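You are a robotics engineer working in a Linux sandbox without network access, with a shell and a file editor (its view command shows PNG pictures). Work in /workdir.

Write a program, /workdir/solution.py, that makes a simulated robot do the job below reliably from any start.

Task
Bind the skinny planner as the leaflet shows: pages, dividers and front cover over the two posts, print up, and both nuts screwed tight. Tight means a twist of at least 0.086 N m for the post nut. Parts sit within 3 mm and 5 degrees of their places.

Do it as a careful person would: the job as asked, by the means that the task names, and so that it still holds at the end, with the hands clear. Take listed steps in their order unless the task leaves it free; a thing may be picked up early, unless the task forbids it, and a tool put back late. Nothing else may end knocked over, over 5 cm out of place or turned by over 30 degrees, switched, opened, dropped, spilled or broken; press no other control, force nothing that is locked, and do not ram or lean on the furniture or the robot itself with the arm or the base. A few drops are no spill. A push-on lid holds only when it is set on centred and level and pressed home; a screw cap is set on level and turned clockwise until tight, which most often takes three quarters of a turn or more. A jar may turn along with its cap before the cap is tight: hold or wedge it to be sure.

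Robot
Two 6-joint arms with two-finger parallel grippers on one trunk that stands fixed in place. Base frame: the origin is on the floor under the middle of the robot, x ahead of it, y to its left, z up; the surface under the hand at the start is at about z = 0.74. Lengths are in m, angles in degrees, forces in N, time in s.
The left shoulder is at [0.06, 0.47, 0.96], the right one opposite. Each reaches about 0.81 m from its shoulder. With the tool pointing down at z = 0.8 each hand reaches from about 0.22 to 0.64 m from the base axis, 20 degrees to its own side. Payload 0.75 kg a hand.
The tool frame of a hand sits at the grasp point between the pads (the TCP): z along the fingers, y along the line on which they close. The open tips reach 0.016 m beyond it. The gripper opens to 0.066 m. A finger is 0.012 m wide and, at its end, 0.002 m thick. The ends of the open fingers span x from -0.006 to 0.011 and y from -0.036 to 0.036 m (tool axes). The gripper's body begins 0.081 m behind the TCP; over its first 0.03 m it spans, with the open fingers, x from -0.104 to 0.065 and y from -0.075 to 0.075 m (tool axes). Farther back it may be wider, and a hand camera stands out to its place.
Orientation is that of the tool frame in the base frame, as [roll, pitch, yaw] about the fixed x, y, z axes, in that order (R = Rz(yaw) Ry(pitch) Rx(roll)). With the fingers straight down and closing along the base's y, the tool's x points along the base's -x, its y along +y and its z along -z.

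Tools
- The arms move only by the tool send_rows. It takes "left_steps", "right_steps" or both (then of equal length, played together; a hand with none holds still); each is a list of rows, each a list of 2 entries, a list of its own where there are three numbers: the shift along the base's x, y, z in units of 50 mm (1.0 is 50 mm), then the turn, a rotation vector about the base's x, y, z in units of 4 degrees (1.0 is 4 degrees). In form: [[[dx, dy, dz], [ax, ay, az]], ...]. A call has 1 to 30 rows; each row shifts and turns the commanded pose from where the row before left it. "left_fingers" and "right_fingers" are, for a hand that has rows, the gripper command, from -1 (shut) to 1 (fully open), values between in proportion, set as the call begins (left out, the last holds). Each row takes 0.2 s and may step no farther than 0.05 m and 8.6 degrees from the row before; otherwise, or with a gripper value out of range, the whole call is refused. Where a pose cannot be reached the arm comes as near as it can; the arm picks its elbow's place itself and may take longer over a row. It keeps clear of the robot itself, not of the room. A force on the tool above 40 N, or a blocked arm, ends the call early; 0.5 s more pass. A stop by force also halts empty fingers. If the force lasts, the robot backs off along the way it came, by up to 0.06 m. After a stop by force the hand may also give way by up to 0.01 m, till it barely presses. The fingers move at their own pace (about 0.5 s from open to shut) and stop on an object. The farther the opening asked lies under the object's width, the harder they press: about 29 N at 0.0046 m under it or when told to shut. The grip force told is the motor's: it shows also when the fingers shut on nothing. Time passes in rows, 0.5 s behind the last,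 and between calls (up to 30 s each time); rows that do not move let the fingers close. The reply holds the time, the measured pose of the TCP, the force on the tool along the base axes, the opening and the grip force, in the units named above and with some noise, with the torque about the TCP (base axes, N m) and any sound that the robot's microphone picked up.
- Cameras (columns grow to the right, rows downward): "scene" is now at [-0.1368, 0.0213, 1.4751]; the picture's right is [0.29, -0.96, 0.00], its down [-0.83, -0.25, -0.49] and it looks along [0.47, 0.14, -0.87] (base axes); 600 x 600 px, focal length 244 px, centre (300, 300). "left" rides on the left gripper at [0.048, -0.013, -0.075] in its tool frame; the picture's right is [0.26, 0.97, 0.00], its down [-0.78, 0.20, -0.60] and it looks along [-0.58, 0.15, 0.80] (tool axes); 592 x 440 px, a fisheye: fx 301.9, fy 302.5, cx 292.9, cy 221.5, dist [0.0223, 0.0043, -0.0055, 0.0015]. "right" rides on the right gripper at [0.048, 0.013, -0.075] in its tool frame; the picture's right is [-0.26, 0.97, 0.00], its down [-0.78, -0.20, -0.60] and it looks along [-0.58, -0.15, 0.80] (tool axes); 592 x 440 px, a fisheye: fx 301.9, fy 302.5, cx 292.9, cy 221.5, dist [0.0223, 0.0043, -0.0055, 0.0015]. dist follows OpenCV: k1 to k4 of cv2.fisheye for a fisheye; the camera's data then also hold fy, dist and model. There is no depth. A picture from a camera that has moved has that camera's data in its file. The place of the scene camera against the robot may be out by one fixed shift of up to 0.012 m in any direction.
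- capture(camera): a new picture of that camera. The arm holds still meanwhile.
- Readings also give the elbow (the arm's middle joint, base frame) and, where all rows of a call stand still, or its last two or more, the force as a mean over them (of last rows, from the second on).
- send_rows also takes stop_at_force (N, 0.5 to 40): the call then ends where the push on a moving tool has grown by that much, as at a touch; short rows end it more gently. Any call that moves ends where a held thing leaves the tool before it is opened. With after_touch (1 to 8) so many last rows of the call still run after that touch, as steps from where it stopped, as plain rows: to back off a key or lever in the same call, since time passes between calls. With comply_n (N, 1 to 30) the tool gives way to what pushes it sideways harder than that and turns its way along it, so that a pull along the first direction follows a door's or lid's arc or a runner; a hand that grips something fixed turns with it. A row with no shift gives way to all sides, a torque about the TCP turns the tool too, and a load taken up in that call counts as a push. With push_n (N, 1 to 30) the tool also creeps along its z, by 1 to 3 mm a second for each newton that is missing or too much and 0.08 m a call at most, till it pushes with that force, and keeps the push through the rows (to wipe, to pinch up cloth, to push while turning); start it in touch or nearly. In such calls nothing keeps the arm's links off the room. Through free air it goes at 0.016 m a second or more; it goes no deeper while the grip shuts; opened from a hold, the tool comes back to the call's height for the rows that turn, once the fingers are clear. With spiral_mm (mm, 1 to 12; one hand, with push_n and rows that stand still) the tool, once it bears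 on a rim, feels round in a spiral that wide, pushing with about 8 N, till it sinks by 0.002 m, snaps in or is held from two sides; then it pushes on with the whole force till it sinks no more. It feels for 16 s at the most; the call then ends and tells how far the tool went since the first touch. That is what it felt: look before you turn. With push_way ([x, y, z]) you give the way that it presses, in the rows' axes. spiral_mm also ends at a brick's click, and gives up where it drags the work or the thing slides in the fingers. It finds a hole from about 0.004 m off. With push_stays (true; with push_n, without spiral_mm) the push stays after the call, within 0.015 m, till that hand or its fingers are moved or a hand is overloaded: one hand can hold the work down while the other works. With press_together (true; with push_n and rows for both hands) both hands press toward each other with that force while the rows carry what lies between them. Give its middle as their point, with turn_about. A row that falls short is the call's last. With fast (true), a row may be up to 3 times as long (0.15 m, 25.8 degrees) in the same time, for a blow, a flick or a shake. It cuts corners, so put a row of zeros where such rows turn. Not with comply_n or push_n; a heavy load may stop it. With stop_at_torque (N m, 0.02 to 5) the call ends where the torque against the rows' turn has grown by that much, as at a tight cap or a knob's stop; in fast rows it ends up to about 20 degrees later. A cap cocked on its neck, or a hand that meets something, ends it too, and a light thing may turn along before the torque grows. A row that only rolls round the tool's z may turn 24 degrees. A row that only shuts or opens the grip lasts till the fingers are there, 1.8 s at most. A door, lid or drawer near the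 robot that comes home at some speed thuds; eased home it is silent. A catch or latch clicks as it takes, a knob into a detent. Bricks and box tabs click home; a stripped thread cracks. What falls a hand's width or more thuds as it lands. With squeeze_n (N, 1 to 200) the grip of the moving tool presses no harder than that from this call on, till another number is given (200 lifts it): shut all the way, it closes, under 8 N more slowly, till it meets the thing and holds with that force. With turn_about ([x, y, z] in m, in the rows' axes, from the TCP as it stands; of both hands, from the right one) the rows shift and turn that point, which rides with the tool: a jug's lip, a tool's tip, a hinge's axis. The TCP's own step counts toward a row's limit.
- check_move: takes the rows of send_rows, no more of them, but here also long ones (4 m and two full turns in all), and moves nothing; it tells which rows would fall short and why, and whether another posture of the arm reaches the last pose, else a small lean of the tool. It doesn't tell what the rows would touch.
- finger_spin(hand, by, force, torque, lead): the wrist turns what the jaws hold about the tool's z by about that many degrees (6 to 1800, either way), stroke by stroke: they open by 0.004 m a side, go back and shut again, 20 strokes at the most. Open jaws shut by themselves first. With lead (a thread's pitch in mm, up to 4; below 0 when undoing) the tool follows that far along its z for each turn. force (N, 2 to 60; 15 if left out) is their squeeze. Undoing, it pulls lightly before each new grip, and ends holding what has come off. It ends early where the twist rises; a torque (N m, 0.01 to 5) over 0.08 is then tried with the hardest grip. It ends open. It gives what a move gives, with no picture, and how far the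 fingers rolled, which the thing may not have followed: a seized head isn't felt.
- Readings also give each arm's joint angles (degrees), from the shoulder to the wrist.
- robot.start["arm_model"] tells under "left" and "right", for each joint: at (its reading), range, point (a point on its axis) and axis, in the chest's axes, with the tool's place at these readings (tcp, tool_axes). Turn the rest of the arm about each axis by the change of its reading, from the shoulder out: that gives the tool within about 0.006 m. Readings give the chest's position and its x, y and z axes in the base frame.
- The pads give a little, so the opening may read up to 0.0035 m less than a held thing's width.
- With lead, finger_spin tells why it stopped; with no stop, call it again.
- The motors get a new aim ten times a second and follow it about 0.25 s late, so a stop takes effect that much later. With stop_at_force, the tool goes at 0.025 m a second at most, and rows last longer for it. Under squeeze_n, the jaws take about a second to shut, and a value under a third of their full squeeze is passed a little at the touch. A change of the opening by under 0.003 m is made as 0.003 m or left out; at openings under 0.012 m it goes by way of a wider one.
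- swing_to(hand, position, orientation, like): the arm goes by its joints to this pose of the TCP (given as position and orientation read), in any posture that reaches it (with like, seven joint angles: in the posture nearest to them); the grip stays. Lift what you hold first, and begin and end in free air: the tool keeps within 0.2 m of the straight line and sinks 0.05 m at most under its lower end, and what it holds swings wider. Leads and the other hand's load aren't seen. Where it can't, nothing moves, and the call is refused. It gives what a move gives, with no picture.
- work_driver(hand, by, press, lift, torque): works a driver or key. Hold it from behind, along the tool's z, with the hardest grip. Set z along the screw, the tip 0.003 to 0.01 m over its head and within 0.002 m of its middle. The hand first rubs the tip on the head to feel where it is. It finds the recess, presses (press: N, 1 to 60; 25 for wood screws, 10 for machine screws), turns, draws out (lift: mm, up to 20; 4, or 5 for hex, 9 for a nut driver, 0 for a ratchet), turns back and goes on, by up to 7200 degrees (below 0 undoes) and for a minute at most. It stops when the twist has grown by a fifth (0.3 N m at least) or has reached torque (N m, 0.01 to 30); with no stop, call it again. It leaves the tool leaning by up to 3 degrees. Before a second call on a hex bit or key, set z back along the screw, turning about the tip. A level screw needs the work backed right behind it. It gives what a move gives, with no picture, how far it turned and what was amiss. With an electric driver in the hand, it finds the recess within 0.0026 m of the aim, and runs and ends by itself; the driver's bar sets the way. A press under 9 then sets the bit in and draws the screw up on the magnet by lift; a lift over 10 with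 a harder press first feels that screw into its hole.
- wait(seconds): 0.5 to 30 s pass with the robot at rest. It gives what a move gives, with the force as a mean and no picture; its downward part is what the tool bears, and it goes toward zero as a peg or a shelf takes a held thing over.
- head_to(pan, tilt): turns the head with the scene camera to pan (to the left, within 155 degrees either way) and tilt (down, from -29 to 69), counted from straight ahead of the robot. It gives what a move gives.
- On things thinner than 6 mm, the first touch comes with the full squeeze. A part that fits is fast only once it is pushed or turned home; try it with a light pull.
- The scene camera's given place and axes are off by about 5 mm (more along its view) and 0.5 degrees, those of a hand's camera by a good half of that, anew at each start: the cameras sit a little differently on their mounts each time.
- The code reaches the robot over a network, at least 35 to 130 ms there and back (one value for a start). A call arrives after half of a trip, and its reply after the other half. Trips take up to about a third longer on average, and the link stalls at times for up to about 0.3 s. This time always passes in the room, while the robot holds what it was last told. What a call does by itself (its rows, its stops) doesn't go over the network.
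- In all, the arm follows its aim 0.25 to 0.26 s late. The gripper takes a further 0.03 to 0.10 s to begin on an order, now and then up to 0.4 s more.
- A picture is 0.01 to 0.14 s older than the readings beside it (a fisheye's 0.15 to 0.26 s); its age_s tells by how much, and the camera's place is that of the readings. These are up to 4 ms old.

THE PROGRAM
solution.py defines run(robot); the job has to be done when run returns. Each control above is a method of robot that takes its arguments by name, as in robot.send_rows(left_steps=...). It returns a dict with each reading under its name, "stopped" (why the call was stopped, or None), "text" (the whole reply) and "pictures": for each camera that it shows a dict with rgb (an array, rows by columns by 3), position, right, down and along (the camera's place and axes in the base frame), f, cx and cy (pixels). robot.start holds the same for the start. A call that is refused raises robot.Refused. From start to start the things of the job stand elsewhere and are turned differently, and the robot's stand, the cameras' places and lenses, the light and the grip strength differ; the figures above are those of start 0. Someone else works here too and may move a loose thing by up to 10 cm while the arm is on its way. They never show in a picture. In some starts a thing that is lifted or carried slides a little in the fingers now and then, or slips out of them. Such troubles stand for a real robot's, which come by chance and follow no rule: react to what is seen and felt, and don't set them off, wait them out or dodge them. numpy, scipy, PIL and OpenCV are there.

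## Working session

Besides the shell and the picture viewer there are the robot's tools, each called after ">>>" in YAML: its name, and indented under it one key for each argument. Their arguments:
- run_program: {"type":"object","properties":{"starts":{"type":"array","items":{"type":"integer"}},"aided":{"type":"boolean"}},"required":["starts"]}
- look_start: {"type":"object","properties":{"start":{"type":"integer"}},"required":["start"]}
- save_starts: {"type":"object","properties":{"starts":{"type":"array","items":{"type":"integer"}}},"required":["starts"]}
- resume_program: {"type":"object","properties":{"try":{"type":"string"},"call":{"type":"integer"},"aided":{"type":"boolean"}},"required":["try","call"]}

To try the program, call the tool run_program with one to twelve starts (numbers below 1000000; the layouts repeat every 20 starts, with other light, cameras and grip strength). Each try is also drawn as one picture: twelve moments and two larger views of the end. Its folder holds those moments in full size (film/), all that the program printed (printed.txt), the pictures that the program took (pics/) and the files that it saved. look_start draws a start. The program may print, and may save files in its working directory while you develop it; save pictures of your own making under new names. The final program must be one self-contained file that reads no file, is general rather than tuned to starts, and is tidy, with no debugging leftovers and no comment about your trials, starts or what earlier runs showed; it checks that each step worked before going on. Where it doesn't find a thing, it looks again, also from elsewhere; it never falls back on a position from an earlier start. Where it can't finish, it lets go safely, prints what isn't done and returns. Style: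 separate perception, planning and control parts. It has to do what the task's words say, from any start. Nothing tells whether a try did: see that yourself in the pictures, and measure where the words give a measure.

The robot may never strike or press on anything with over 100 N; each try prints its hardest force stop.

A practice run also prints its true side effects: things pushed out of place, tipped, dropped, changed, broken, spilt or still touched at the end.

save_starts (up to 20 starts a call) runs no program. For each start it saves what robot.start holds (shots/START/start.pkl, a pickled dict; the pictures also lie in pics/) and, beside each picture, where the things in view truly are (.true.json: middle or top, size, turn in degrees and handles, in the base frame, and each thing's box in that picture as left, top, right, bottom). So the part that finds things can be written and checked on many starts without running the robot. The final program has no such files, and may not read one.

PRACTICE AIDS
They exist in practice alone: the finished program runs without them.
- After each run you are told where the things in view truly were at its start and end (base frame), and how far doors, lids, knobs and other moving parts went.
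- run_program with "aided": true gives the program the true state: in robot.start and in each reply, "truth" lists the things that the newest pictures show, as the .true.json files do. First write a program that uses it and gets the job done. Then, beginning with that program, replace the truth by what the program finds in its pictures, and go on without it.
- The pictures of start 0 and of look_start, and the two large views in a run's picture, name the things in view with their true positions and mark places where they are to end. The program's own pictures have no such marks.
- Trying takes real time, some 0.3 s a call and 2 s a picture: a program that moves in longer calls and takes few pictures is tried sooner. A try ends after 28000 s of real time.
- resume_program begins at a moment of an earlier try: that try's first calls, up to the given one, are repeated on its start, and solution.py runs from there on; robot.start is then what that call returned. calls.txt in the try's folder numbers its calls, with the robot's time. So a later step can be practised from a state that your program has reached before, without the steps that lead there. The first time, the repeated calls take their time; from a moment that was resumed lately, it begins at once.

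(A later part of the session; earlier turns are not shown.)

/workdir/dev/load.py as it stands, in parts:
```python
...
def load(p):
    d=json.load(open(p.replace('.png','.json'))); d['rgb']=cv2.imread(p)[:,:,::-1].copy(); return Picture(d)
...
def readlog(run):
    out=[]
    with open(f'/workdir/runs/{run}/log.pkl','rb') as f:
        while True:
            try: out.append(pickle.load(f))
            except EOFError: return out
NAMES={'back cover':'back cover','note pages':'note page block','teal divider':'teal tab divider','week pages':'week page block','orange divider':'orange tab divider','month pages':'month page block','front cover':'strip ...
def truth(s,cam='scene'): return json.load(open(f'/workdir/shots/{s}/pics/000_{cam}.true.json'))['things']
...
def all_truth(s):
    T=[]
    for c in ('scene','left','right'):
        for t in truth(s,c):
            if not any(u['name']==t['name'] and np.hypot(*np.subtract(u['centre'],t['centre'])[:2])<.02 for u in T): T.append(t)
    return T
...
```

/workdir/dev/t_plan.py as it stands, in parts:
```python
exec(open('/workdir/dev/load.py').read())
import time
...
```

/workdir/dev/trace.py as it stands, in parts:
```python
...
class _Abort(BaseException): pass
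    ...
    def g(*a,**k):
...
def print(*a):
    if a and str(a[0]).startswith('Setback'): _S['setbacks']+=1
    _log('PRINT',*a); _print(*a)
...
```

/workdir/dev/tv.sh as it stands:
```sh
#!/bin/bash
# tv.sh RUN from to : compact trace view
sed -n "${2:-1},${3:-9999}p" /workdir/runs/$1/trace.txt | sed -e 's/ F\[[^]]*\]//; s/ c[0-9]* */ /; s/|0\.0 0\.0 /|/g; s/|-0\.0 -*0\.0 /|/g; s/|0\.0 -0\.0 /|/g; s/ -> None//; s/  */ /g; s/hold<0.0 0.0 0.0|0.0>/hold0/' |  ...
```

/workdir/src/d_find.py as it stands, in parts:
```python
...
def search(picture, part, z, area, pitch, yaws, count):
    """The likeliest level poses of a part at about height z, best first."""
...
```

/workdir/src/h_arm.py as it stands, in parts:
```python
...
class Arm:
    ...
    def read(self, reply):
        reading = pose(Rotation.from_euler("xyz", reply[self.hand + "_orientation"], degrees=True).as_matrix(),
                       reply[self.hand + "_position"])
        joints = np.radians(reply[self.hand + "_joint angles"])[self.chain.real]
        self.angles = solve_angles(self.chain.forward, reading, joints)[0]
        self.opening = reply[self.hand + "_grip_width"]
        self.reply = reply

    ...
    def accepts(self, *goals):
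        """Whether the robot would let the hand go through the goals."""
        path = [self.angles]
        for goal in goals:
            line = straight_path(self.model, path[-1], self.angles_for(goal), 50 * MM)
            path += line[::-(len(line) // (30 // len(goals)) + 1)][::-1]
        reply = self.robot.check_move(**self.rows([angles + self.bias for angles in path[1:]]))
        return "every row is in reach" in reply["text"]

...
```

```bash
cd /workdir && f(){ grep -n "" runs/018_start$1/trace.txt | awk -v a=$2 -v b=$3 '{t=$2+0; split($1,x,":"); if (x[2]!="") t=x[2]+0; if (t>=a && t<=b) print x[1]}' | sed -n '1p;$p' | xargs; }; for a in "210 1078 1140" "205 724 790" "217 864 890" "209 751 800"; do set -- $a; echo == $1; dev/tv.sh 018_start$1 $(f $1 $2 $3) 190 | grep -v "TRUE.*backcove" | head -42; done
```

```text
== 210
1078.4 p162 TRUE postnut(355,-43,772|5,t0) postnut(306,-217,751|187,t0)
1078.4 p162 = sight_level_sheet front cover <322.2 -25.8 767.0|177.9> -> fit 0.99 <322.2 -25.2 767.1|-0.1 0.1 178.6> 
1078.4 p162 = slide_planner -> <324.0 -26.8 767.0|178.2> 
1078.4 p162 = choose_leg nut <313.9 -184.4 756.0|0.0> <285.7 -42.7 785.0|68.9> (4s cpu)
1093.3 p163 TRUE postnut(355,-43,772|5,t0) postnut(306,-217,751|187,t0)
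1093.3 p164 TRUE postnut(355,-43,772|5,t0) postnut(306,-217,751|187,t0)
1093.3 p164 = sight_nuts <313.9 -184.4 756.0|0.0> 0.11 -> [<317.3 -219.1 754.0|0.0>] 
1093.3 p164 = choose_leg nut <316.7 -218.5 756.0|0.0> <285.7 -42.7 785.0|68.9> (4s cpu)
1093.3 p164 > overview <313.9 -184.4 756.0|0.0>
1099.9 p165 TRUE postnut(355,-43,772|5,t0) postnut(306,-217,751|187,t0)
1099.9 p166 TRUE postnut(355,-43,772|5,t0) postnut(306,-217,751|187,t0)
1099.9 p166 = overview -> . 
1099.9 p166 = spot_nuts 0.756 [0.1139, 0.5139, -0.3844, 0.01559] -> [<314.3 -216.4 756.0|0.0>, <370.7 -40.0 756.0|0.0>, <265.1 -36.4 756.0|0.0>, <297.5 -34.0 756.0|0.0>, <322.7 -19.6 756.0|0
1102.8 p167 TRUE postnut(355,-43,772|5,t0) postnut(306,-217,751|187,t0)
1102.8 p167 = sight_nuts <314.3 -216.4 756.0|0.0> 0.11 -> [<317.5 -218.8 753.1|0.0>] 
1102.8 p167 = choose_leg nut <316.6 -218.5 756.0|0.0> <285.7 -42.7 785.0|68.9> (3s cpu)
1107.9 p168 TRUE postnut(355,-43,772|5,t0) postnut(306,-217,751|187,t0)
1107.9 p168 = sight_nuts <316.6 -218.5 756.0|0.0> 0.11 -> [<317.0 -218.8 753.1|0.0>] 
1107.9 p168 = choose_leg nut <316.3 -218.6 756.0|0.0> <285.7 -42.7 785.0|68.9> (4s cpu)
1114.4 p169 TRUE postnut(355,-43,772|5,t0) postnut(306,-217,751|187,t0)
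1114.4 p169 = sight_nuts <265.1 -36.4 756.0|0.0> 0.11 -> [<377.9 -47.3 764.4|0.0>] 
1114.4 p169 = choose_leg nut <377.9 -47.3 764.4|0.0> <285.7 -42.7 785.0|68.9> (8s cpu)
1124.6 p170 TRUE postnut(355,-43,772|5,t0) postnut(306,-217,751|187,t0)
1124.6 p171 TRUE postnut(355,-43,772|5,t0) postnut(306,-217,751|187,t0)
1124.6 p171 = sight_nuts <377.9 -47.3 764.4|0.0> 0.11 -> [<368.8 -45.5 764.7|0.0>] 
1124.6 p171 = choose_leg nut <368.8 -45.5 764.7|0.0> <285.7 -42.7 785.0|68.9> (9s cpu)
1137.6 p172 TRUE postnut(355,-43,772|5,t0) postnut(306,-217,751|187,t0)
1137.6 p172 = spot_nuts 0.756 [0.12, 0.62, -0.45, 0.85] -> [<366.0 -43.2 756.0|0.0>, <247.2 -31.2 756.0|0.0>, <355.2 349.2 756.0|0.0>, <295.2 -212.4 756.0|0.0>] 
1137.6 p172 > overview <247.2 -31.2 756.0|0.0>
== 205
 724.8 p116 = sight_level_sheet front cover <385.8 115.9 767.0|-11.4> -> fit 0.95 <382.5 117.2 768.1|-0.2 -0.0 -11.3> 
 724.8 p116 = slide_planner -> <384.9 115.3 767.0|-11.8> 
 724.8 p116 = choose_leg nut <342.5 496.7 756.0|0.0> <350.8 142.3 785.0|84.7> -> leg 0.2 left hold0 <342.5 496.7 756.0|0.0>-><350.8 142.3 785.0|84.7> last 
 733.4 p118 = sight_nuts <342.5 496.7 756.0|0.0> 0.11 -> [<341.2 493.8 754.8|0.0>] 
 752.5 p118 ! pick Setback the fingers didn't close on the nut
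 752.5 p118 ! fit_nut Setback the fingers didn't close on the nut
 752.5 p118 PRINT Setback: the fingers didn't close on the nut.
 757.2 p118 > fit_nut 0
 757.2 p118 > overview <339.8 493.2 756.0|0.1>
 760.1 p119 TRUE postnut(336,489,753|91,t90)
 760.1 p119 = overview -> . 
 760.1 p119 = spot_nuts 0.756 [0.1398, 0.5398, 0.2932, 0.6932] -> [<340.2 496.0 756.0|0.0>] 
 763.0 p120 = sight_nuts <340.2 496.0 756.0|0.0> 0.11 -> [] 
 763.0 p120 = choose_leg nut <323.2 -60.8 756.0|0.0> <350.8 142.3 785.0|84.7> -> leg 2.3 left hold0 <323.2 -60.8 756.0|-60.0>-><350.8 142.3 785.0|84.7> last 
 768.6 p122 = sight_nuts <323.2 -60.8 756.0|-60.0> 0.11 -> [<337.9 -53.1 751.6|-60.0>] 
 768.6 p122 = choose_leg nut <336.8 -52.2 756.0|-60.0> <350.8 142.3 785.0|84.7> -> leg 1.8 left hold0 <336.8 -52.2 756.0|-60.0>-><350.8 142.3 785.0|84.7> last 
 771.7 p124 = sight_nuts <336.8 -52.2 756.0|-60.0> 0.11 -> [] 
 771.7 p124 > overview <323.2 -60.8 756.0|0.0>
 780.2 p125 = overview -> . 
 780.2 p125 = spot_nuts 0.756 [0.1232, 0.5232, -0.2608, 0.1392] -> [<320.0 -58.0 756.0|0.0>] 
 783.1 p127 = sight_nuts <320.0 -58.0 756.0|0.0> 0.11 -> [<322.1 -60.5 752.5|0.0>] 
 787.4 p127 = choose_leg nut <321.4 -60.2 756.0|0.0> <350.8 142.3 785.0|84.7> -> leg 1.8 left hold0 <321.4 -60.2 756.0|-60.0>-><350.8 142.3 785.0|84.7> last 
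== 217
 870.6 p154 = choose_leg nut <325.7 -122.0 756.0|0.0> <325.3 47.7 785.0|75.4> -> leg 2.8 right hold0 <325.7 -122.0 756.0|60.0>-><303.2 -48.7 756.0|60.0> relay (7s cpu)
 874.1 p155 TRUE postnut(332,53,772|226,t0) postnut(323,-127,751|225,t0)
 874.1 p156 TRUE postnut(332,53,772|226,t0) postnut(323,-127,751|225,t0)
 874.1 p156 = sight_nuts <325.7 -122.0 756.0|60.0> 0.11 -> [<324.8 -126.1 755.5|60.0>] 
 882.4 p156 ! pick Setback the fingers didn't close on the nut
 882.4 p156 ! fit_nut Setback the fingers didn't close on the nut
 882.4 p156 PRINT Setback: the fingers didn't close on the nut.
 888.2 p156 > fit_nut 0
 888.2 p156 > nut_on 0
== 209
 751.0 p123 = sight_level_sheet front cover <428.4 293.5 767.0|-8.2> -> fit 0.92 <429.6 293.4 765.9|-7.6> 
 751.0 p123 = slide_planner -> <427.8 292.9 767.0|-7.7> 
 751.0 p123 = choose_leg nut <306.3 -20.8 756.0|0.0> <467.6 307.0 785.0|113.2> -> leg 0.2 left hold0 <306.3 -20.8 756.0|-60.0>-><467.6 307.0 785.0|113.2> last 
 755.1 p124 = sight_nuts <306.3 -20.8 756.0|-60.0> 0.11 -> [<301.1 -17.9 753.9|-60.0>] 
 770.9 p124 = pick nut leg 0.2 left hold0 <300.6 -17.5 756.0|-60.0>-><467.6 307.0 785.0|113.2> last toolT<299.4 -17.1 815.1|-0.0 0.4 -59.3> w11.6 gripT<-0.6 0.0 7.0|0.0> 
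 770.9 p124 > set_nut 1
 778.3 p125 TRUE postnut(440,324,820|-12,t2)
 778.3 p126 TRUE postnut(401,311,772|55,t0) postnut(440,324,820|-12,t2)
 778.3 p126 = sight_held nut <438.8 324.8 822.7|-2.3 0.2 112.3> 
 778.3 p126 ! look_with_load Setback the nut isn't in the fingers as it was taken
 778.3 p126 ! set_nut Setback the nut isn't in the fingers as it was taken
 778.3 p126 ! fit_nut Setback the nut isn't in the fingers as it was taken
 778.3 p126 PRINT Setback: the nut isn't in the fingers as it was taken.
 786.0 p126 > put_down <300.6 -17.5 756.0|-60.0>
 794.1 p126 = lower_and_let_go <300.6 -17.5 756.0|-60.0> 0.001 toolT<301.8 -23.8 816.4|-0.4 -0.5 -59.8> w66.0 
 794.1 p126 > fit_nut 1
 794.1 p126 = choose_leg nut <300.6 -17.5 756.0|-60.0> <467.6 307.0 785.0|113.2> -> leg 0.2 left hold0 <300.6 -17.5 756.0|-60.0>-><467.6 307.0 785.0|113.2> last 
 795.7 p127 TRUE postnut(401,311,772|55,t0) postnut(304,-31,751|177,t0)
 795.7 p128 = sight_nuts <300.6 -17.5 756.0|-60.0> 0.11 -> [] 
 795.7 p128 > overview <300.6 -17.5 756.0|-60.0>
```

```bash
cd /workdir && grep -n "bind_sheet\|PRINT" runs/018_start214/trace.txt | head -12; n=$(grep -n "> bind_sheet teal" runs/018_start214/trace.txt | head -1 | cut -d: -f1); dev/tv.sh 018_start214 $n $((n+62)) 230 | grep -v "sight_held\|put_down"
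```

```text
58:  92.1 c79   p33  > bind_sheet note pages
95: 164.6 c127  p46  > bind_sheet teal divider
131: 293.8 c218  p62  ! bind_sheet Setback the teal divider doesn't get nearer to the planner
132: 293.8 c218  p62  PRINT Setback: the teal divider doesn't get nearer to the planner.
133: 293.8 c218  p62  > bind_sheet teal divider
187: 498.9 c414  p89  ! bind_sheet Setback the teal divider doesn't get nearer to the planner
188: 498.9 c414  p89  PRINT Setback: the teal divider doesn't get nearer to the planner.
189: 498.9 c414  p89  > bind_sheet teal divider
226: 627.1 c510  p105 ! bind_sheet Setback the teal divider doesn't get nearer to the planner
227: 627.1 c510  p105 PRINT Setback: the teal divider doesn't get nearer to the planner.
228: 627.1 c510  p105 > bind_sheet teal divider
280: 816.9 c686  p129 ! bind_sheet Setback the teal divider doesn't get nearer to the planner
 164.6 p46 > bind_sheet teal divider
 168.6 p46 = choose_leg teal divider <354.0 -172.3 761.0|5.7> <284.9 235.0 778.0|-5.9> -> leg 11.1 right hold<0.0 0.0 0.0|180.0> <354.0 -172.3 761.0|5.7>-><250.9 -195.6 751.7|0.0 -2.6 -84.0> relay 
 177.5 p48 = sight_sheet teal divider <354.0 -172.3 761.0|5.7> -> fit 1.00 <354.0 -172.9 761.0|0.3 -0.1 5.8> 
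 185.3 p48 = pick teal divider leg 11.1 right hold<0.0 0.0 0.0|180.0> <354.0 -173.1 761.0|5.8>-><250.9 -195.6 751.7|0.0 -2.6 -84.0> relay toolT<359.5 -170.1 819.2|-0.1 0.1 -174.0> w55.2 gripT<2.3 0.0 7.0|180.0> 
 189.5 p49 TRUE tealtab(265,-202,813|-84,t2)
 189.5 p50 = look_with_load -> . toolT<250.9 -196.8 820.2|-0.0 1.5 95.7> w55.2 gripT<2.2 0.1 6.0|-0.1 -0.3 -179.9> 
 197.5 p50 = lower_and_let_go <250.9 -195.6 751.7|0.0 -2.6 -84.0> 0.001 toolT<255.0 -190.6 820.8|-0.5 1.7 96.9> w66.0 
 206.9 p50 = choose_leg teal divider <250.9 -195.6 751.7|0.0 -2.6 -84.0> <284.9 235.0 778.0|-5.9> -> leg 13.3 right hold<0.0 0.0 0.0|180.0> <250.9 -195.6 751.7|0.0 -2.6 -84.0>-><250.9 -195.6 751.7|0.0 -2.6 -84.0> relay (3s cpu)
 211.9 p51 TRUE tealtab(267,-199,751|-84,t3)
 211.9 p52 = sight_sheet teal divider <250.9 -195.6 751.7|0.0 -2.6 -84.0> -> fit 0.97 <252.6 -191.8 751.8|-0.1 -2.8 -84.0> 
 220.7 p52 = pick teal divider leg 13.3 right hold<0.0 0.0 0.0|180.0> <252.6 -191.8 751.8|-0.1 -2.8 -84.0>-><250.9 -195.6 751.7|0.0 -2.6 -84.0> relay toolT<252.2 -191.4 820.2|0.7 2.3 96.0> w55.2 gripT<-0.1 0.0 10.7|180.0> 
 222.0 p53 TRUE tealtab(267,-203,808|-84,t3)
 222.0 p54 = look_with_load -> . toolT<252.4 -195.3 817.9|-0.3 2.3 95.5> w55.2 gripT<-0.6 0.2 9.6|0.3 -0.2 180.0> 
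 230.0 p54 = lower_and_let_go <250.9 -195.6 751.7|0.0 -2.6 -84.0> 0.001 toolT<257.0 -191.6 820.5|-0.3 2.4 95.3> w66.0 
 239.3 p54 = choose_leg teal divider <250.9 -195.6 751.7|0.0 -2.6 -84.0> <284.9 235.0 778.0|-5.9> -> leg 13.3 right hold<0.0 0.0 0.0|180.0> <250.9 -195.6 751.7|0.0 -2.6 -84.0>-><250.9 -195.6 751.7|0.0 -2.6 -84.0> relay (3s cpu)
 244.3 p55 TRUE tealtab(269,-200,751|-85,t3)
 244.3 p56 = sight_sheet teal divider <250.9 -195.6 751.7|0.0 -2.6 -84.0> -> fit 0.97 <254.7 -193.6 751.8|-0.1 -2.8 -84.5> 
 252.5 p56 = pick teal divider leg 13.3 right hold<0.0 0.0 0.0|180.0> <254.7 -193.6 751.8|-0.1 -2.8 -84.5>-><250.9 -195.6 751.7|0.0 -2.6 -84.0> relay toolT<254.2 -189.1 819.7|-0.0 2.6 95.1> w55.2 gripT<-1.3 0.0 10.4|180.0> 
 253.9 p57 TRUE tealtab(265,-203,807|-84,t3)
 253.9 p58 = look_with_load -> . toolT<250.2 -192.6 817.2|-0.1 2.2 95.8> w55.2 gripT<-3.9 0.1 9.7|-0.4 -0.4 179.6> 
 261.9 p58 = lower_and_let_go <250.9 -195.6 751.7|0.0 -2.6 -84.0> 0.001 toolT<251.2 -183.6 820.6|-0.4 0.6 95.1> w66.0 
 271.1 p58 = choose_leg teal divider <250.9 -195.6 751.7|0.0 -2.6 -84.0> <284.9 235.0 778.0|-5.9> -> leg 13.3 right hold<0.0 0.0 0.0|180.0> <250.9 -195.6 751.7|0.0 -2.6 -84.0>-><250.9 -195.6 751.7|0.0 -2.6 -84.0> relay (3s cpu)
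 276.1 p59 TRUE tealtab(265,-198,751|-85,t3)
 276.1 p60 = sight_sheet teal divider <250.9 -195.6 751.7|0.0 -2.6 -84.0> -> fit 0.99 <250.9 -191.6 751.8|-0.1 -2.7 -84.6> 
 284.5 p60 = pick teal divider leg 13.3 right hold<0.0 0.0 0.0|180.0> <250.9 -191.6 751.8|-0.1 -2.7 -84.6>-><250.9 -195.6 751.7|0.0 -2.6 -84.0> relay toolT<251.1 -189.7 818.9|0.6 2.5 95.9> w55.2 gripT<-0.3 0.0 10.5|180.0> 
 285.9 p61 TRUE tealtab(267,-203,808|-85,t3)
 285.9 p62 = look_with_load -> . toolT<252.7 -194.7 818.0|-0.1 2.5 95.8> w55.2 gripT<-1.4 0.2 9.4|0.3 -0.1 -179.6> 
 293.8 p62 = lower_and_let_go <250.9 -195.6 751.7|0.0 -2.6 -84.0> 0.001 toolT<256.5 -188.4 821.2|-0.0 2.2 96.2> w66.0 
 293.8 p62 ! bind_sheet Setback the teal divider doesn't get nearer to the planner
 293.8 p62 PRINT Setback: the teal divider doesn't get nearer to the planner.
 293.8 p62 > bind_sheet teal divider
 302.9 p62 = choose_leg teal divider <250.9 -195.6 751.7|0.0 -2.6 -84.0> <284.9 235.0 778.0|-5.9> -> leg 13.3 right hold<0.0 0.0 0.0|180.0> <250.9 -195.6 751.7|0.0 -2.6 -84.0>-><250.9 -195.6 751.7|0.0 -2.6 -84.0> relay (3s cpu)
 307.9 p63 TRUE tealtab(267,-199,751|-84,t3)
 307.9 p64 = sight_sheet teal divider <250.9 -195.6 751.7|0.0 -2.6 -84.0> -> fit 0.99 <253.3 -192.1 751.8|-0.1 -2.8 -83.9> 
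 316.3 p64 = pick teal divider leg 13.3 right hold<0.0 0.0 0.0|180.0> <253.3 -192.1 751.8|-0.1 -2.8 -83.9>-><250.9 -195.6 751.7|0.0 -2.6 -84.0> relay toolT<252.6 -189.3 819.4|0.2 2.3 97.1> w55.2 gripT<-2.3 0.0 11.2|180.0> 
 317.7 p65 TRUE tealtab(267,-203,808|-84,t3)
 317.7 p66 = look_with_load -> . toolT<252.7 -192.7 818.2|-0.5 2.5 96.0> w55.2 gripT<-3.5 0.0 9.9|-0.5 -0.2 -179.8> 
 325.6 p66 = lower_and_let_go <250.9 -195.6 751.7|0.0 -2.6 -84.0> 0.001 toolT<250.2 -184.0 820.2|0.0 0.9 96.8> w66.0 
 336.6 p66 = choose_leg teal divider <250.9 -195.6 751.7|0.0 -2.6 -84.0> <284.9 235.0 778.0|-5.9> (3s cpu)
 341.2 p67 TRUE tealtab(264,-198,751|-84,t3)
 341.2 p68 = sight_sheet teal divider <250.9 -195.6 751.7|0.0 -2.6 -84.0> -> fit 1.00 <249.4 -190.7 751.4|-0.2 -2.3 -83.7> 
 350.5 p68 = choose_leg teal divider <249.4 -190.7 751.4|-0.2 -2.3 -83.7> <284.9 235.0 778.0|-5.9> (3s cpu)
 350.5 p68 > overview <250.9 -195.6 751.7|0.0 -2.6 -84.0>
 354.9 p69 = overview -> . 
 354.9 p69 = spot_sheets teal divider 0.761 [0.05088, 0.4509, -0.3956, 0.004413] 0.55 True -> [<248.5 -188.0 761.0|-83.5>] 
 357.8 p71 = sight_sheet teal divider <248.5 -188.0 761.0|-83.5> -> fit 1.00 <249.3 -190.6 751.1|-0.2 -2.3 -83.7> 
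 367.0 p71 = choose_leg teal divider <249.3 -190.6 751.1|-0.2 -2.3 -83.7> <284.9 235.0 778.0|-5.9> (3s cpu)
 371.6 p72 = sight_sheet teal divider <249.3 -190.6 751.1|-0.2 -2.3 -83.7> -> fit 1.00 <249.6 -190.7 751.2|-0.2 -2.3 -83.7> 
 380.9 p72 = choose_leg teal divider <249.6 -190.7 751.2|-0.2 -2.3 -83.7> <284.9 235.0 778.0|-5.9> (3s cpu)
 382.5 p73 = spot_sheets teal divider 0.761 [0.12, 0.62, -0.45, 0.85] 0.55 True -> [<249.6 -180.7 761.0|-83.3>, <246.9 -160.5 761.0|-82.4>] (3s cpu)
 382.5 p73 > overview <249.6 -180.7 761.0|-83.3>
 388.1 p74 = overview -> . 
 388.1 p74 = spot_sheets teal divider 0.761 [0.04962, 0.4496, -0.3807, 0.0193] 0.55 True -> [<248.4 -187.2 761.0|-83.5>] 
```

```bash
cd /workdir && cat dev/t_plan.py; python - <<'EOF'
exec(open('dev/load.py').read())
for s in range(20):
    T=all_truth(s); o=[]
    for t in T:
        n=t['name']
        if any(w in n for w in ('tray','back cover','teal','note','leaflet')) : o.append('%s(%d,%d|%d)'%(n[:5],t['centre'][0]*1e3,t['centre'][1]*1e3,(t['yaw']+90+180)%360-180))
    print(s,' '.join(sorted(o)))
L=readlog('018_start214')
for n,k,r in L[140:175]:
    if n=='check_move': print(r['text'][:330].replace('\n',' / '))
EOF
```

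```text
exec(open('/workdir/dev/load.py').read())
import time
class A:
    def __init__(s,st,h):
        s.hand=h; chest=pose(nearest_rotation(np.array(st["chest axes"]).T), st["chest position"]); s.chain=Chain(st['arm_model'][h],chest); s.model=ArmModel(s.chain,np.eye(4))
for s in map(int,sys.argv[1:]):
    st=start(s); T=all_truth(s); L,R=A(st,'left'),A(st,'right'); b=Bench()
    for p in LEAFLET_ORDER: b.places[p]=[true_place(T,p)]
    b.planner=true_place(T,BACK_COVER)
    b.trays=[at_height(b.places[p][0]@inverse(TRAY_SLOTS[1]),.75) for p in (LEAFLET_ORDER[0],LEAFLET_ORDER[5])]
    b.places[NUT]=sorted([flat_pose(*t['centre'][:2],.756,0) for t in T if 'nut' in t['name']],key=lambda p:-p[1,3])
    o='%2d'%s; t=time.time()
    for k,p in enumerate(LEAFLET_ORDER+[NUT,NUT]):
        P=b.places[p].pop(0); goal=at_height(b.planner,POST_TOP_Z+p.thickness) if p is not NUT else nut_goal(L.model,b.posts()[k-6])
        o+=' |'
        for _ in range(3):
            leg=next(plan_route(b,L,[L,R],p,P,goal),None)
            if leg is None: o+=' NONE'; break
            lean=np.degrees(np.arctan2(leg.hold[0,2],leg.hold[2,2]))
            o+=' %s%.1f'%(leg.arm.hand[0],leg.cost)+('/%d'%round(lean) if abs(lean)>1 else '')+('F' if leg.hold[1,1]<0 else '')+('s' if abs(leg.hold[0,3])>.01 else '')
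            if leg.is_last: break
            P=leg.end; l=inverse(min(b.trays,key=lambda t:apart(t,P)))@P; o+='@%d,%d,%d'%(round(l[0,3]*1e3),round(l[1,3]*1e3),round(yaw_of(l)/DEG) if p is not NUT else 0)
        if p is not NUT: b.bind(p,goal)
    print(o,'%.0fs'%(time.time()-t),flush=True)
0 back (342,254|70) cover(330,-53|-5) folde(530,-405|1) note (325,515|-2) page (310,515|-2) plann(645,236|-10) teal (344,-141|-5)
1 back (439,240|-145) cover(360,-38|3) folde(580,-355|1) note (387,571|-7) page (372,573|-7) plann(686,274|8) teal (385,-123|3)
2 back (419,195|-75) cover(345,-58|-3) folde(530,-405|1) note (326,487|2) page (311,486|2) plann(634,226|5) teal (361,-145|-3)
3 back (391,192|-32) cover(380,-80|8) note (388,490|-1) plann(664,165|4) teal (412,-163|8)
4 back (448,162|-10) cover(369,-126|7) folde(580,-454|1) note (397,430|2) page (382,430|2) plann(677,181|-1) teal (399,-210|7)
5 back (461,265|122) cover(413,-64|-5) note (440,489|0) page (425,489|0) plann(734,230|3) teal (427,-151|-5)
6 back (334,305|1) cover(337,-18|2) note (352,599|8) page (337,597|8) plann(643,263|7) teal (360,-104|2)
7 back (446,244|-10) cover(373,31|-5) folde(580,-355|1) note (410,509|3) page (395,509|3) plann(657,283|1) teal (385,-57|-5)
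8 back (350,260|17) cover(335,-10|-4) folde(530,-405|1) note (353,491|1) page (338,491|1) plann(618,238|-1) teal (349,-97|-4)
9 back (380,185|-27) cover(390,-21|0) note (391,454|0) page (376,454|0) plann(660,222|5) teal (410,-107|0)
10 back (379,146|-98) cover(391,-174|7) folde(580,-505|1) note (391,451|8) plann(700,136|-5) teal (422,-257|7)
11 back (309,190|-173) cover(327,-128|-5) folde(530,-454|1) note (362,445|3) teal (340,-215|-5)
12 back (406,178|27) cover(399,-89|-3) note (377,410|-1) page (362,410|-1) plann(686,131|2) teal (415,-176|-3)
13 back (404,140|-44) cover(382,-108|3) folde(580,-455|1) note (417,408|1) teal (408,-192|3)
14 back (301,241|-5) cover(345,-93|6) folde(530,-405|1) note (351,458|9) page (336,456|9) plann(613,230|0) teal (374,-176|6)
15 back (367,223|-4) cover(345,-48|-1) note (354,507|1) page (339,507|1) plann(626,237|-6) teal (364,-134|-1)
16 back (418,218|122) cover(370,-45|-4) note (413,445|-6) page (398,446|-6) plann(678,177|-2) teal (385,-132|-4)
17 back (413,135|131) cover(423,-138|2) note (458,387|-8) page (443,389|-8) plann(719,126|-1) teal (447,-224|2)
18 back (358,273|-169) cover(328,32|7) folde(530,-355|1) note (344,522|-5) page (329,524|-5) plann(636,291|-3) teal (358,-51|7)
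19 back (351,135|66) cover(405,-104|-2) note (399,500|-11) plann(693,175|0) teal (422,-191|-2)
left hand would fall short: row 8, 19, 20 (row 8: the arm would meet the robot's body; short by 0.041 m and 0.0 degrees; no clear posture reaches the last pose from here; it does with the tool turned by [-7.0, 12.0, -5.0] degrees about the base axes)
left hand would fall short: row 8, 19, 20 (row 8: the arm would meet the robot's body; short by 0.039 m and 0.0 degrees; no clear posture reaches the last pose from here; it does with the tool turned by [-7.0, 12.0, -5.0] degrees about the base axes)
left hand would fall short: row 8 (row 8: the arm would meet the robot's body; short by 0.034 m and 0.0 degrees; no clear posture reaches the last pose from here; it does with the tool turned by [-7.0, 12.0, -4.0] degrees about the base axes)
left hand would fall short: row 8, 19, 20 (row 8: the arm would meet the robot's body; short by 0.04 m and 0.0 degrees; no clear posture reaches the last pose from here; it does with the tool turned by [-7.0, 12.0, -5.0] degrees about the base axes)
left hand would fall short: row 8, 16, 17, 18, 19, 20 (row 8: the arm would meet the robot's body; short by 0.041 m and 0.0 degrees; no clear posture reaches the last pose from here; it does with the tool turned by [0.0, 15.0, 0.0] degrees about the base axes)
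every row is in reach
left hand would fall short: row 8, 19, 20 (row 8: the arm would meet the robot's body; short by 0.04 m and 0.0 degrees; no clear posture reaches the last pose from here; it does with the tool turned by [-7.0, 12.0, -5.0] degrees about the base axes)
left hand would fall short: row 8, 19, 20 (row 8: the arm would meet the robot's body; short by 0.039 m and 0.0 degrees; no clear posture reaches the last pose from here; it does with the tool turned by [-7.0, 12.0, -5.0] degrees about the base axes)
left hand would fall short: row 8 (row 8: the arm would meet the robot's body; short by 0.034 m and 0.0 degrees; no clear posture reaches the last pose from here; it does with the tool turned by [-7.0, 13.0, -4.0] degrees about the base axes)
```

View /workdir/runs/018_start214/film/04_190s.png

```text
The path /workdir/runs/018_start214/film/04_190s.png does not exist. Please provide a valid path.
```

```bash
cd /workdir && for s in 200 202 203 205 207 209 210 217 219; do echo == $s; grep -E "> bind_sheet|PRINT|= pick|> fit_nut 0" runs/018_start$s/trace.txt | sed -n '1,/> fit_nut 0/p' | python3 -c "
import sys,re
o=''
for l in sys.stdin:
    t=l.split()[0]
    if 'bind_sheet' in l: o+='\n %s %s:'%(t,l.split()[5])
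    elif 'PRINT' in l: o+=' !!'+l.split('Setback:')[1].strip()[-28:]
    elif 'pick' in l:
        m=re.search(r'leg (\S+) (\w+) hold<(\S+) \S+ \S+\|\S+ (\S+) (\S+)> <(\S+) (\S+) (\S+)\|\S+ (\S+) (\S+)>.*gripT<\S+ \S+ (\S+)\|',l); g=m.groups()
        o+=' [%s c%s lean%.0f slide%.0f @%.0f,%.0f,%.0f|%.0f d%.1f]'%(g[1][0],g[0],float(g[3]),float(g[2]),*map(float,g[5:8]),float(g[9]),16-float(g[10]))
print('\n'.join(x for x in o.split('\n') if '!!' in x or x.count('[')>1 or 'lean0' not in x.replace('lean-0','lean0') and x))
"; done
```

```text
== 200
== 202
== 203
== 205
== 207
== 209
== 210
== 217
== 219Traceback (most recent call last):
  File "<string>", line 10, in <module>
    o+=' [%s c%s lean%.0f slide%.0f @%.0f,%.0f,%.0f|%.0f d%.1f]'%(g[1][0],g[0],float(g[3]),float(g[2]),*map(float,g[5:8]),float(g[9]),16-float(g[10]))
                                                                                                                          ~~~~~^^^^^^
ValueError: could not convert string to float: '-1.3>-'
Traceback (most recent call last):
  File "<string>", line 10, in <module>
    o+=' [%s c%s lean%.0f slide%.0f @%.0f,%.0f,%.0f|%.0f d%.1f]'%(g[1][0],g[0],float(g[3]),float(g[2]),*map(float,g[5:8]),float(g[9]),16-float(g[10]))
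                                                                                                                          ~~~~~^^^^^^
ValueError: could not convert string to float: '1.3>-'
Traceback (most recent call last):
  File "<string>", line 10, in <module>
    o+=' [%s c%s lean%.0f slide%.0f @%.0f,%.0f,%.0f|%.0f d%.1f]'%(g[1][0],g[0],float(g[3]),float(g[2]),*map(float,g[5:8]),float(g[9]),16-float(g[10]))
                                                                                                                          ~~~~~^^^^^^
ValueError: could not convert string to float: '-0.5>-'
Traceback (most recent call last):
  File "<string>", line 10, in <module>
    o+=' [%s c%s lean%.0f slide%.0f @%.0f,%.0f,%.0f|%.0f d%.1f]'%(g[1][0],g[0],float(g[3]),float(g[2]),*map(float,g[5:8]),float(g[9]),16-float(g[10]))
                                                                                                                          ~~~~~^^^^^^
ValueError: could not convert string to float: '0.6>-'
Traceback (most recent call last):
  File "<string>", line 10, in <module>
    o+=' [%s c%s lean%.0f slide%.0f @%.0f,%.0f,%.0f|%.0f d%.1f]'%(g[1][0],g[0],float(g[3]),float(g[2]),*map(float,g[5:8]),float(g[9]),16-float(g[10]))
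                                                                                                                          ~~~~~^^^^^^
ValueError: could not convert string to float: '2.4>-'
Traceback (most recent call last):
  File "<string>", line 10, in <module>
    o+=' [%s c%s lean%.0f slide%.0f @%.0f,%.0f,%.0f|%.0f d%.1f]'%(g[1][0],g[0],float(g[3]),float(g[2]),*map(float,g[5:8]),float(g[9]),16-float(g[10]))
                                                                                                                          ~~~~~^^^^^^
ValueError: could not convert string to float: '0.1>-'
Traceback (most recent call last):
  File "<string>", line 10, in <module>
    o+=' [%s c%s lean%.0f slide%.0f @%.0f,%.0f,%.0f|%.0f d%.1f]'%(g[1][0],g[0],float(g[3]),float(g[2]),*map(float,g[5:8]),float(g[9]),16-float(g[10]))
                                                                                                                          ~~~~~^^^^^^
ValueError: could not convert string to float: '8.0>-'
Traceback (most recent call last):
  File "<string>", line 10, in <module>
    o+=' [%s c%s lean%.0f slide%.0f @%.0f,%.0f,%.0f|%.0f d%.1f]'%(g[1][0],g[0],float(g[3]),float(g[2]),*map(float,g[5:8]),float(g[9]),16-float(g[10]))
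                                                                                                                          ~~~~~^^^^^^
ValueError: could not convert string to float: '-8.5>-'
Traceback (most recent call last):
  File "<string>", line 10, in <module>
    o+=' [%s c%s lean%.0f slide%.0f @%.0f,%.0f,%.0f|%.0f d%.1f]'%(g[1][0],g[0],float(g[3]),float(g[2]),*map(float,g[5:8]),float(g[9]),16-float(g[10]))
                                                                                                                          ~~~~~^^^^^^
ValueError: could not convert string to float: '-10.5>-'
```

```bash
cd /workdir && cat > dev/sheets.py <<'EOF'
"""sheets.py RUN... : the picks, set-ons and setbacks of the sheet stage"""
import sys,re
def poses(l): return [[float(x) for x in re.split('[ |]',m)] for m in re.findall(r'<([-\d. |]+)>',l)]
for run in sys.argv[1:]:
    o='== '+run
    for l in open('/workdir/runs/%s/trace.txt'%run):
        if '> fit_nut' in l: o+='\n nuts from %s'%l.split()[0]; break
        t=l.split()[0] if l.strip() else ''
        if '> bind_sheet' in l: o+='\n %s %s %s:'%(t,l.split()[2],l.split()[5])
        elif 'PRINT' in l: o+=' !!'+l.strip()[-28:]
        elif '= set_on' in l: o+=' z%s'%l.split('err [')[1].split()[2]
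        elif '= pick' in l:
            P=poses(l); m=re.search(r'leg (\S+) (\w+)',l)
            o+=' [%s%s%s%s @%.0f,%.0f,%.0f|%.0f d%.0f]'%(m[2][0],m[1],' lean%.0f'%P[0][4] if abs(P[0][4])>1 else '',' s%.0f'%P[0][0] if P[0][0] else '',*P[1][:3],P[1][5],16-P[4][2])
    print(o)
EOF
python dev/sheets.py 018_start{200,202,203,205,207,209,210,217,219}
```

```text
== 018_start200
 95.1 p35 note: [l0.2 @331,516,763|-1 d11] z-1.7 z-5.9
 175.8 p45 teal: [r6.8 @337,-135,761|-4 d9] [r6.8 @251,-113,758|176 d11] [r6.8 @253,-110,758|176 d12] [r5.3 @253,-112,758|175 d11] !!t get nearer to the planner.
 314.4 p61 teal: [l1.2 @256,69,755|85 d8] z-1.6 z-1.3 z-4.9
 407.2 p76 week: [l0.2 @329,429,763|-1 d11] z-3.3 !!se is now the measured one).
 472.1 p82 week: [l4.1 @374,253,754|69 d3] z-4.6
 581.9 p106 orange: [l0.3 @359,34,761|-5 d11] z-3.7
 619.8 p114 month: [l0.2 @333,602,763|-1 d13] z-5.8
 655.2 p121 front: !! down round the front cover.
 675.1 p123 front: [l0.7 @350,-48,761|-5 d4] z-5.2
 nuts from 740.3
== 018_start202
 94.9 p38 note: [l0.1 @321,483,763|1 d10] z-3.8
 141.1 p46 teal: [r5.0 @355,-150,761|-4 d12] [l2.2 @256,64,756|-94 d3] z-5.2
 218.8 p57 week: [l0.1 @324,397,763|1 d9] z-5.1
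 253.0 p65 orange: [l0.2 @357,22,761|-4 d7] z-4. z-1.4 z-1.5 z-1.1 z1.9 !!er didn't go onto the posts.
 378.0 p86 orange: [l0.2 @356,23,761|-5 d11] z-3.4 z-0. z0.1 z0.1 z-0.1 !!er didn't go onto the posts.
 544.4 p108 orange: [l0.2 @357,19,761|-4 d11] z-5.7
 577.6 p115 month: [l0.1 @318,570,763|1 d9] z-6.2
 621.7 p122 front: [l2.0 lean-15 @351,-63,761|-4 d7] z-5.2
 nuts from 659.0
== 018_start203
 97.7 p29 note: [l0.0 @388,494,763|-0 d10] z-5.4
 139.9 p34 teal: [r5.0 @412,-169,761|7 d11] [l2.2 @281,26,755|-82 d4] z-5.6
 208.4 p44 week: [l0.0 @388,408,763|-1 d10] z-5.4
 238.3 p50 orange: [l0.1 @388,11,761|9 d8] z-4.7
 272.9 p55 month: [l0.1 @389,581,763|-1 d10] z-4.8
 334.4 p62 front: [r2.8 @401,-84,761|7 d7] [l0.1 @305,-9,756|9 d7] z-4.
 nuts from 406.7
== 018_start205
 109.0 p41 note: [l0.3 @447,495,763|1 d11] z-3.9
 152.3 p48 teal: [r5.2 @418,-156,761|-6 d13] [l3.7 s36 @345,50,756|86 d11] z-1.6 z-4.9 !!er didn't go onto the posts.
 336.3 p68 teal: [l0.3 @450,498,761|1 d11] z-6.7
 411.8 p79 week: [l0.3 @448,409,763|1 d10] z-6.4
 476.1 p85 orange: [l1.0 lean8 @447,27,761|-4 d8] z-6.3
 526.3 p95 month: [l0.3 @444,581,763|1 d9] z-5.5
 588.0 p100 front: [r2.9 @426,-70,761|-6 d6] [l1.2 @362,38,757|176 d7] z-5.
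 nuts from 688.6
== 018_start207
 93.6 p38 note: [l0.0 @415,506,763|2 d10] z-6.7
 139.9 p43 teal: [l2.5 lean15 @383,-59,761|-6 d8] z-5.3
 177.0 p50 week: [l0.0 @418,421,763|2 d10] z-6.4
 212.5 p58 orange: [l0.1 @399,113,761|-6 d12] z-5.8
 251.6 p64 month: [l0.1 @411,592,763|2 d8] z-6.8
 284.6 p70 front: [l0.1 @391,27,761|-6 d8] z-5.7
 nuts from 312.0
== 018_start209
 96.2 p37 note: [l0.0 @385,459,763|0 d9] z-4.
 134.2 p43 teal: [r7.8 @410,-110,761|-1 d11] [l5.0 lean22 @304,-127,756|-90 d7] z-5.1
 256.3 p55 week: [l0.0 @386,373,763|0 d10] z-9.1
 307.3 p61 orange: [l0.1 @404,70,761|-0 d10] z-5.9
 358.2 p70 month: [l0.0 @384,546,763|0 d10] z-4.9
 418.4 p77 front: [l1.7 lean-15 @405,-16,761|0 d9] z-4.9
 nuts from 466.7
== 018_start210
 96.9 p39 note: [l0.1 @396,449,763|8 d10] z-4.9
 138.2 p46 teal: [r6.0 @427,-259,761|6 d12] [l3.4 lean8 @292,-68,756|96 d7] z-4.7
 226.2 p56 week: [l0.1 @408,364,763|8 d10] z-4.7
 262.1 p63 orange: [r6.1 @407,-88,761|6 d9] [l3.4 lean8 @290,-68,756|97 d4] z-5.2
 346.9 p74 month: [l0.1 @384,535,763|8 d10] z-4.9 !!n't lie flat on the planner.
 384.6 p80 month: [l3.0 @376,146,769|-99 d4] z-6.3
 429.8 p89 front: [r5.0 @416,-173,761|6 d8] [l2.4 lean8 @292,-68,755|97 d7] z-4.4
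 nuts from 518.1
== 018_start217
 138.6 p50 note: [l4.0 @454,382,763|-8 d10] [l1.3 @373,511,755|81 d4] z-4.4
 263.9 p73 teal: [r4.9 @443,-222,761|2 d10] [l3.5 @322,-32,754|92 d4] z-7.3
 347.5 p87 week: [l0.3 @442,297,763|-8 d9] z-4.6
 386.1 p95 orange: [r4.0 @437,-49,761|2 d8] [l1.2 lean-8 @342,-55,759|-178 d10] z-6.6
 474.0 p104 month: [l1.9 lean8 @469,465,763|-11 d10] z-6.8
 516.8 p112 front: [r3.6 @440,-136,761|2 d9] [l0.9 @341,-57,757|2 d8] z-6. !!n't lie flat on the planner.
 603.4 p122 front:
 nuts from 610.1
== 018_start219
 98.1 p30 note: [l0.2 @394,502,763|-10 d12] z-5.7
 166.4 p35 teal: [r13.3 @412,-187,761|-2 d8] [l10.7 lean30 s36 @311,-194,754|88 d4] z-2.4 z-4.4
 277.8 p47 week: [l0.2 @378,417,763|-10 d9] z-4.5
 340.6 p52 orange: [l1.5 lean-8 @420,-17,761|-2 d12] z-5.4
 380.8 p56 month: [l0.3 @409,587,763|-10 d9] z-5.1
 418.4 p63 front: [r3.0 @415,-101,761|-2 d8] [l0.2 @334,-8,756|178 d4] z-4.9 z2.6 z4.1 z4.3 z4.5 !!er didn't go onto the posts.
 622.0 p81 front: [l0.4 @336,-11,756|178 d6] !!er didn't go onto the posts.
 689.7 p91 front: [l0.3 @337,-12,756|177 d7] z-0.1 z-0.2 z-0.2 z-2.1 !!er didn't go onto the posts.
 830.9 p109 front: [l0.2 @337,-15,757|177 d7] z0.1 z-4.8
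 nuts from 892.5
```

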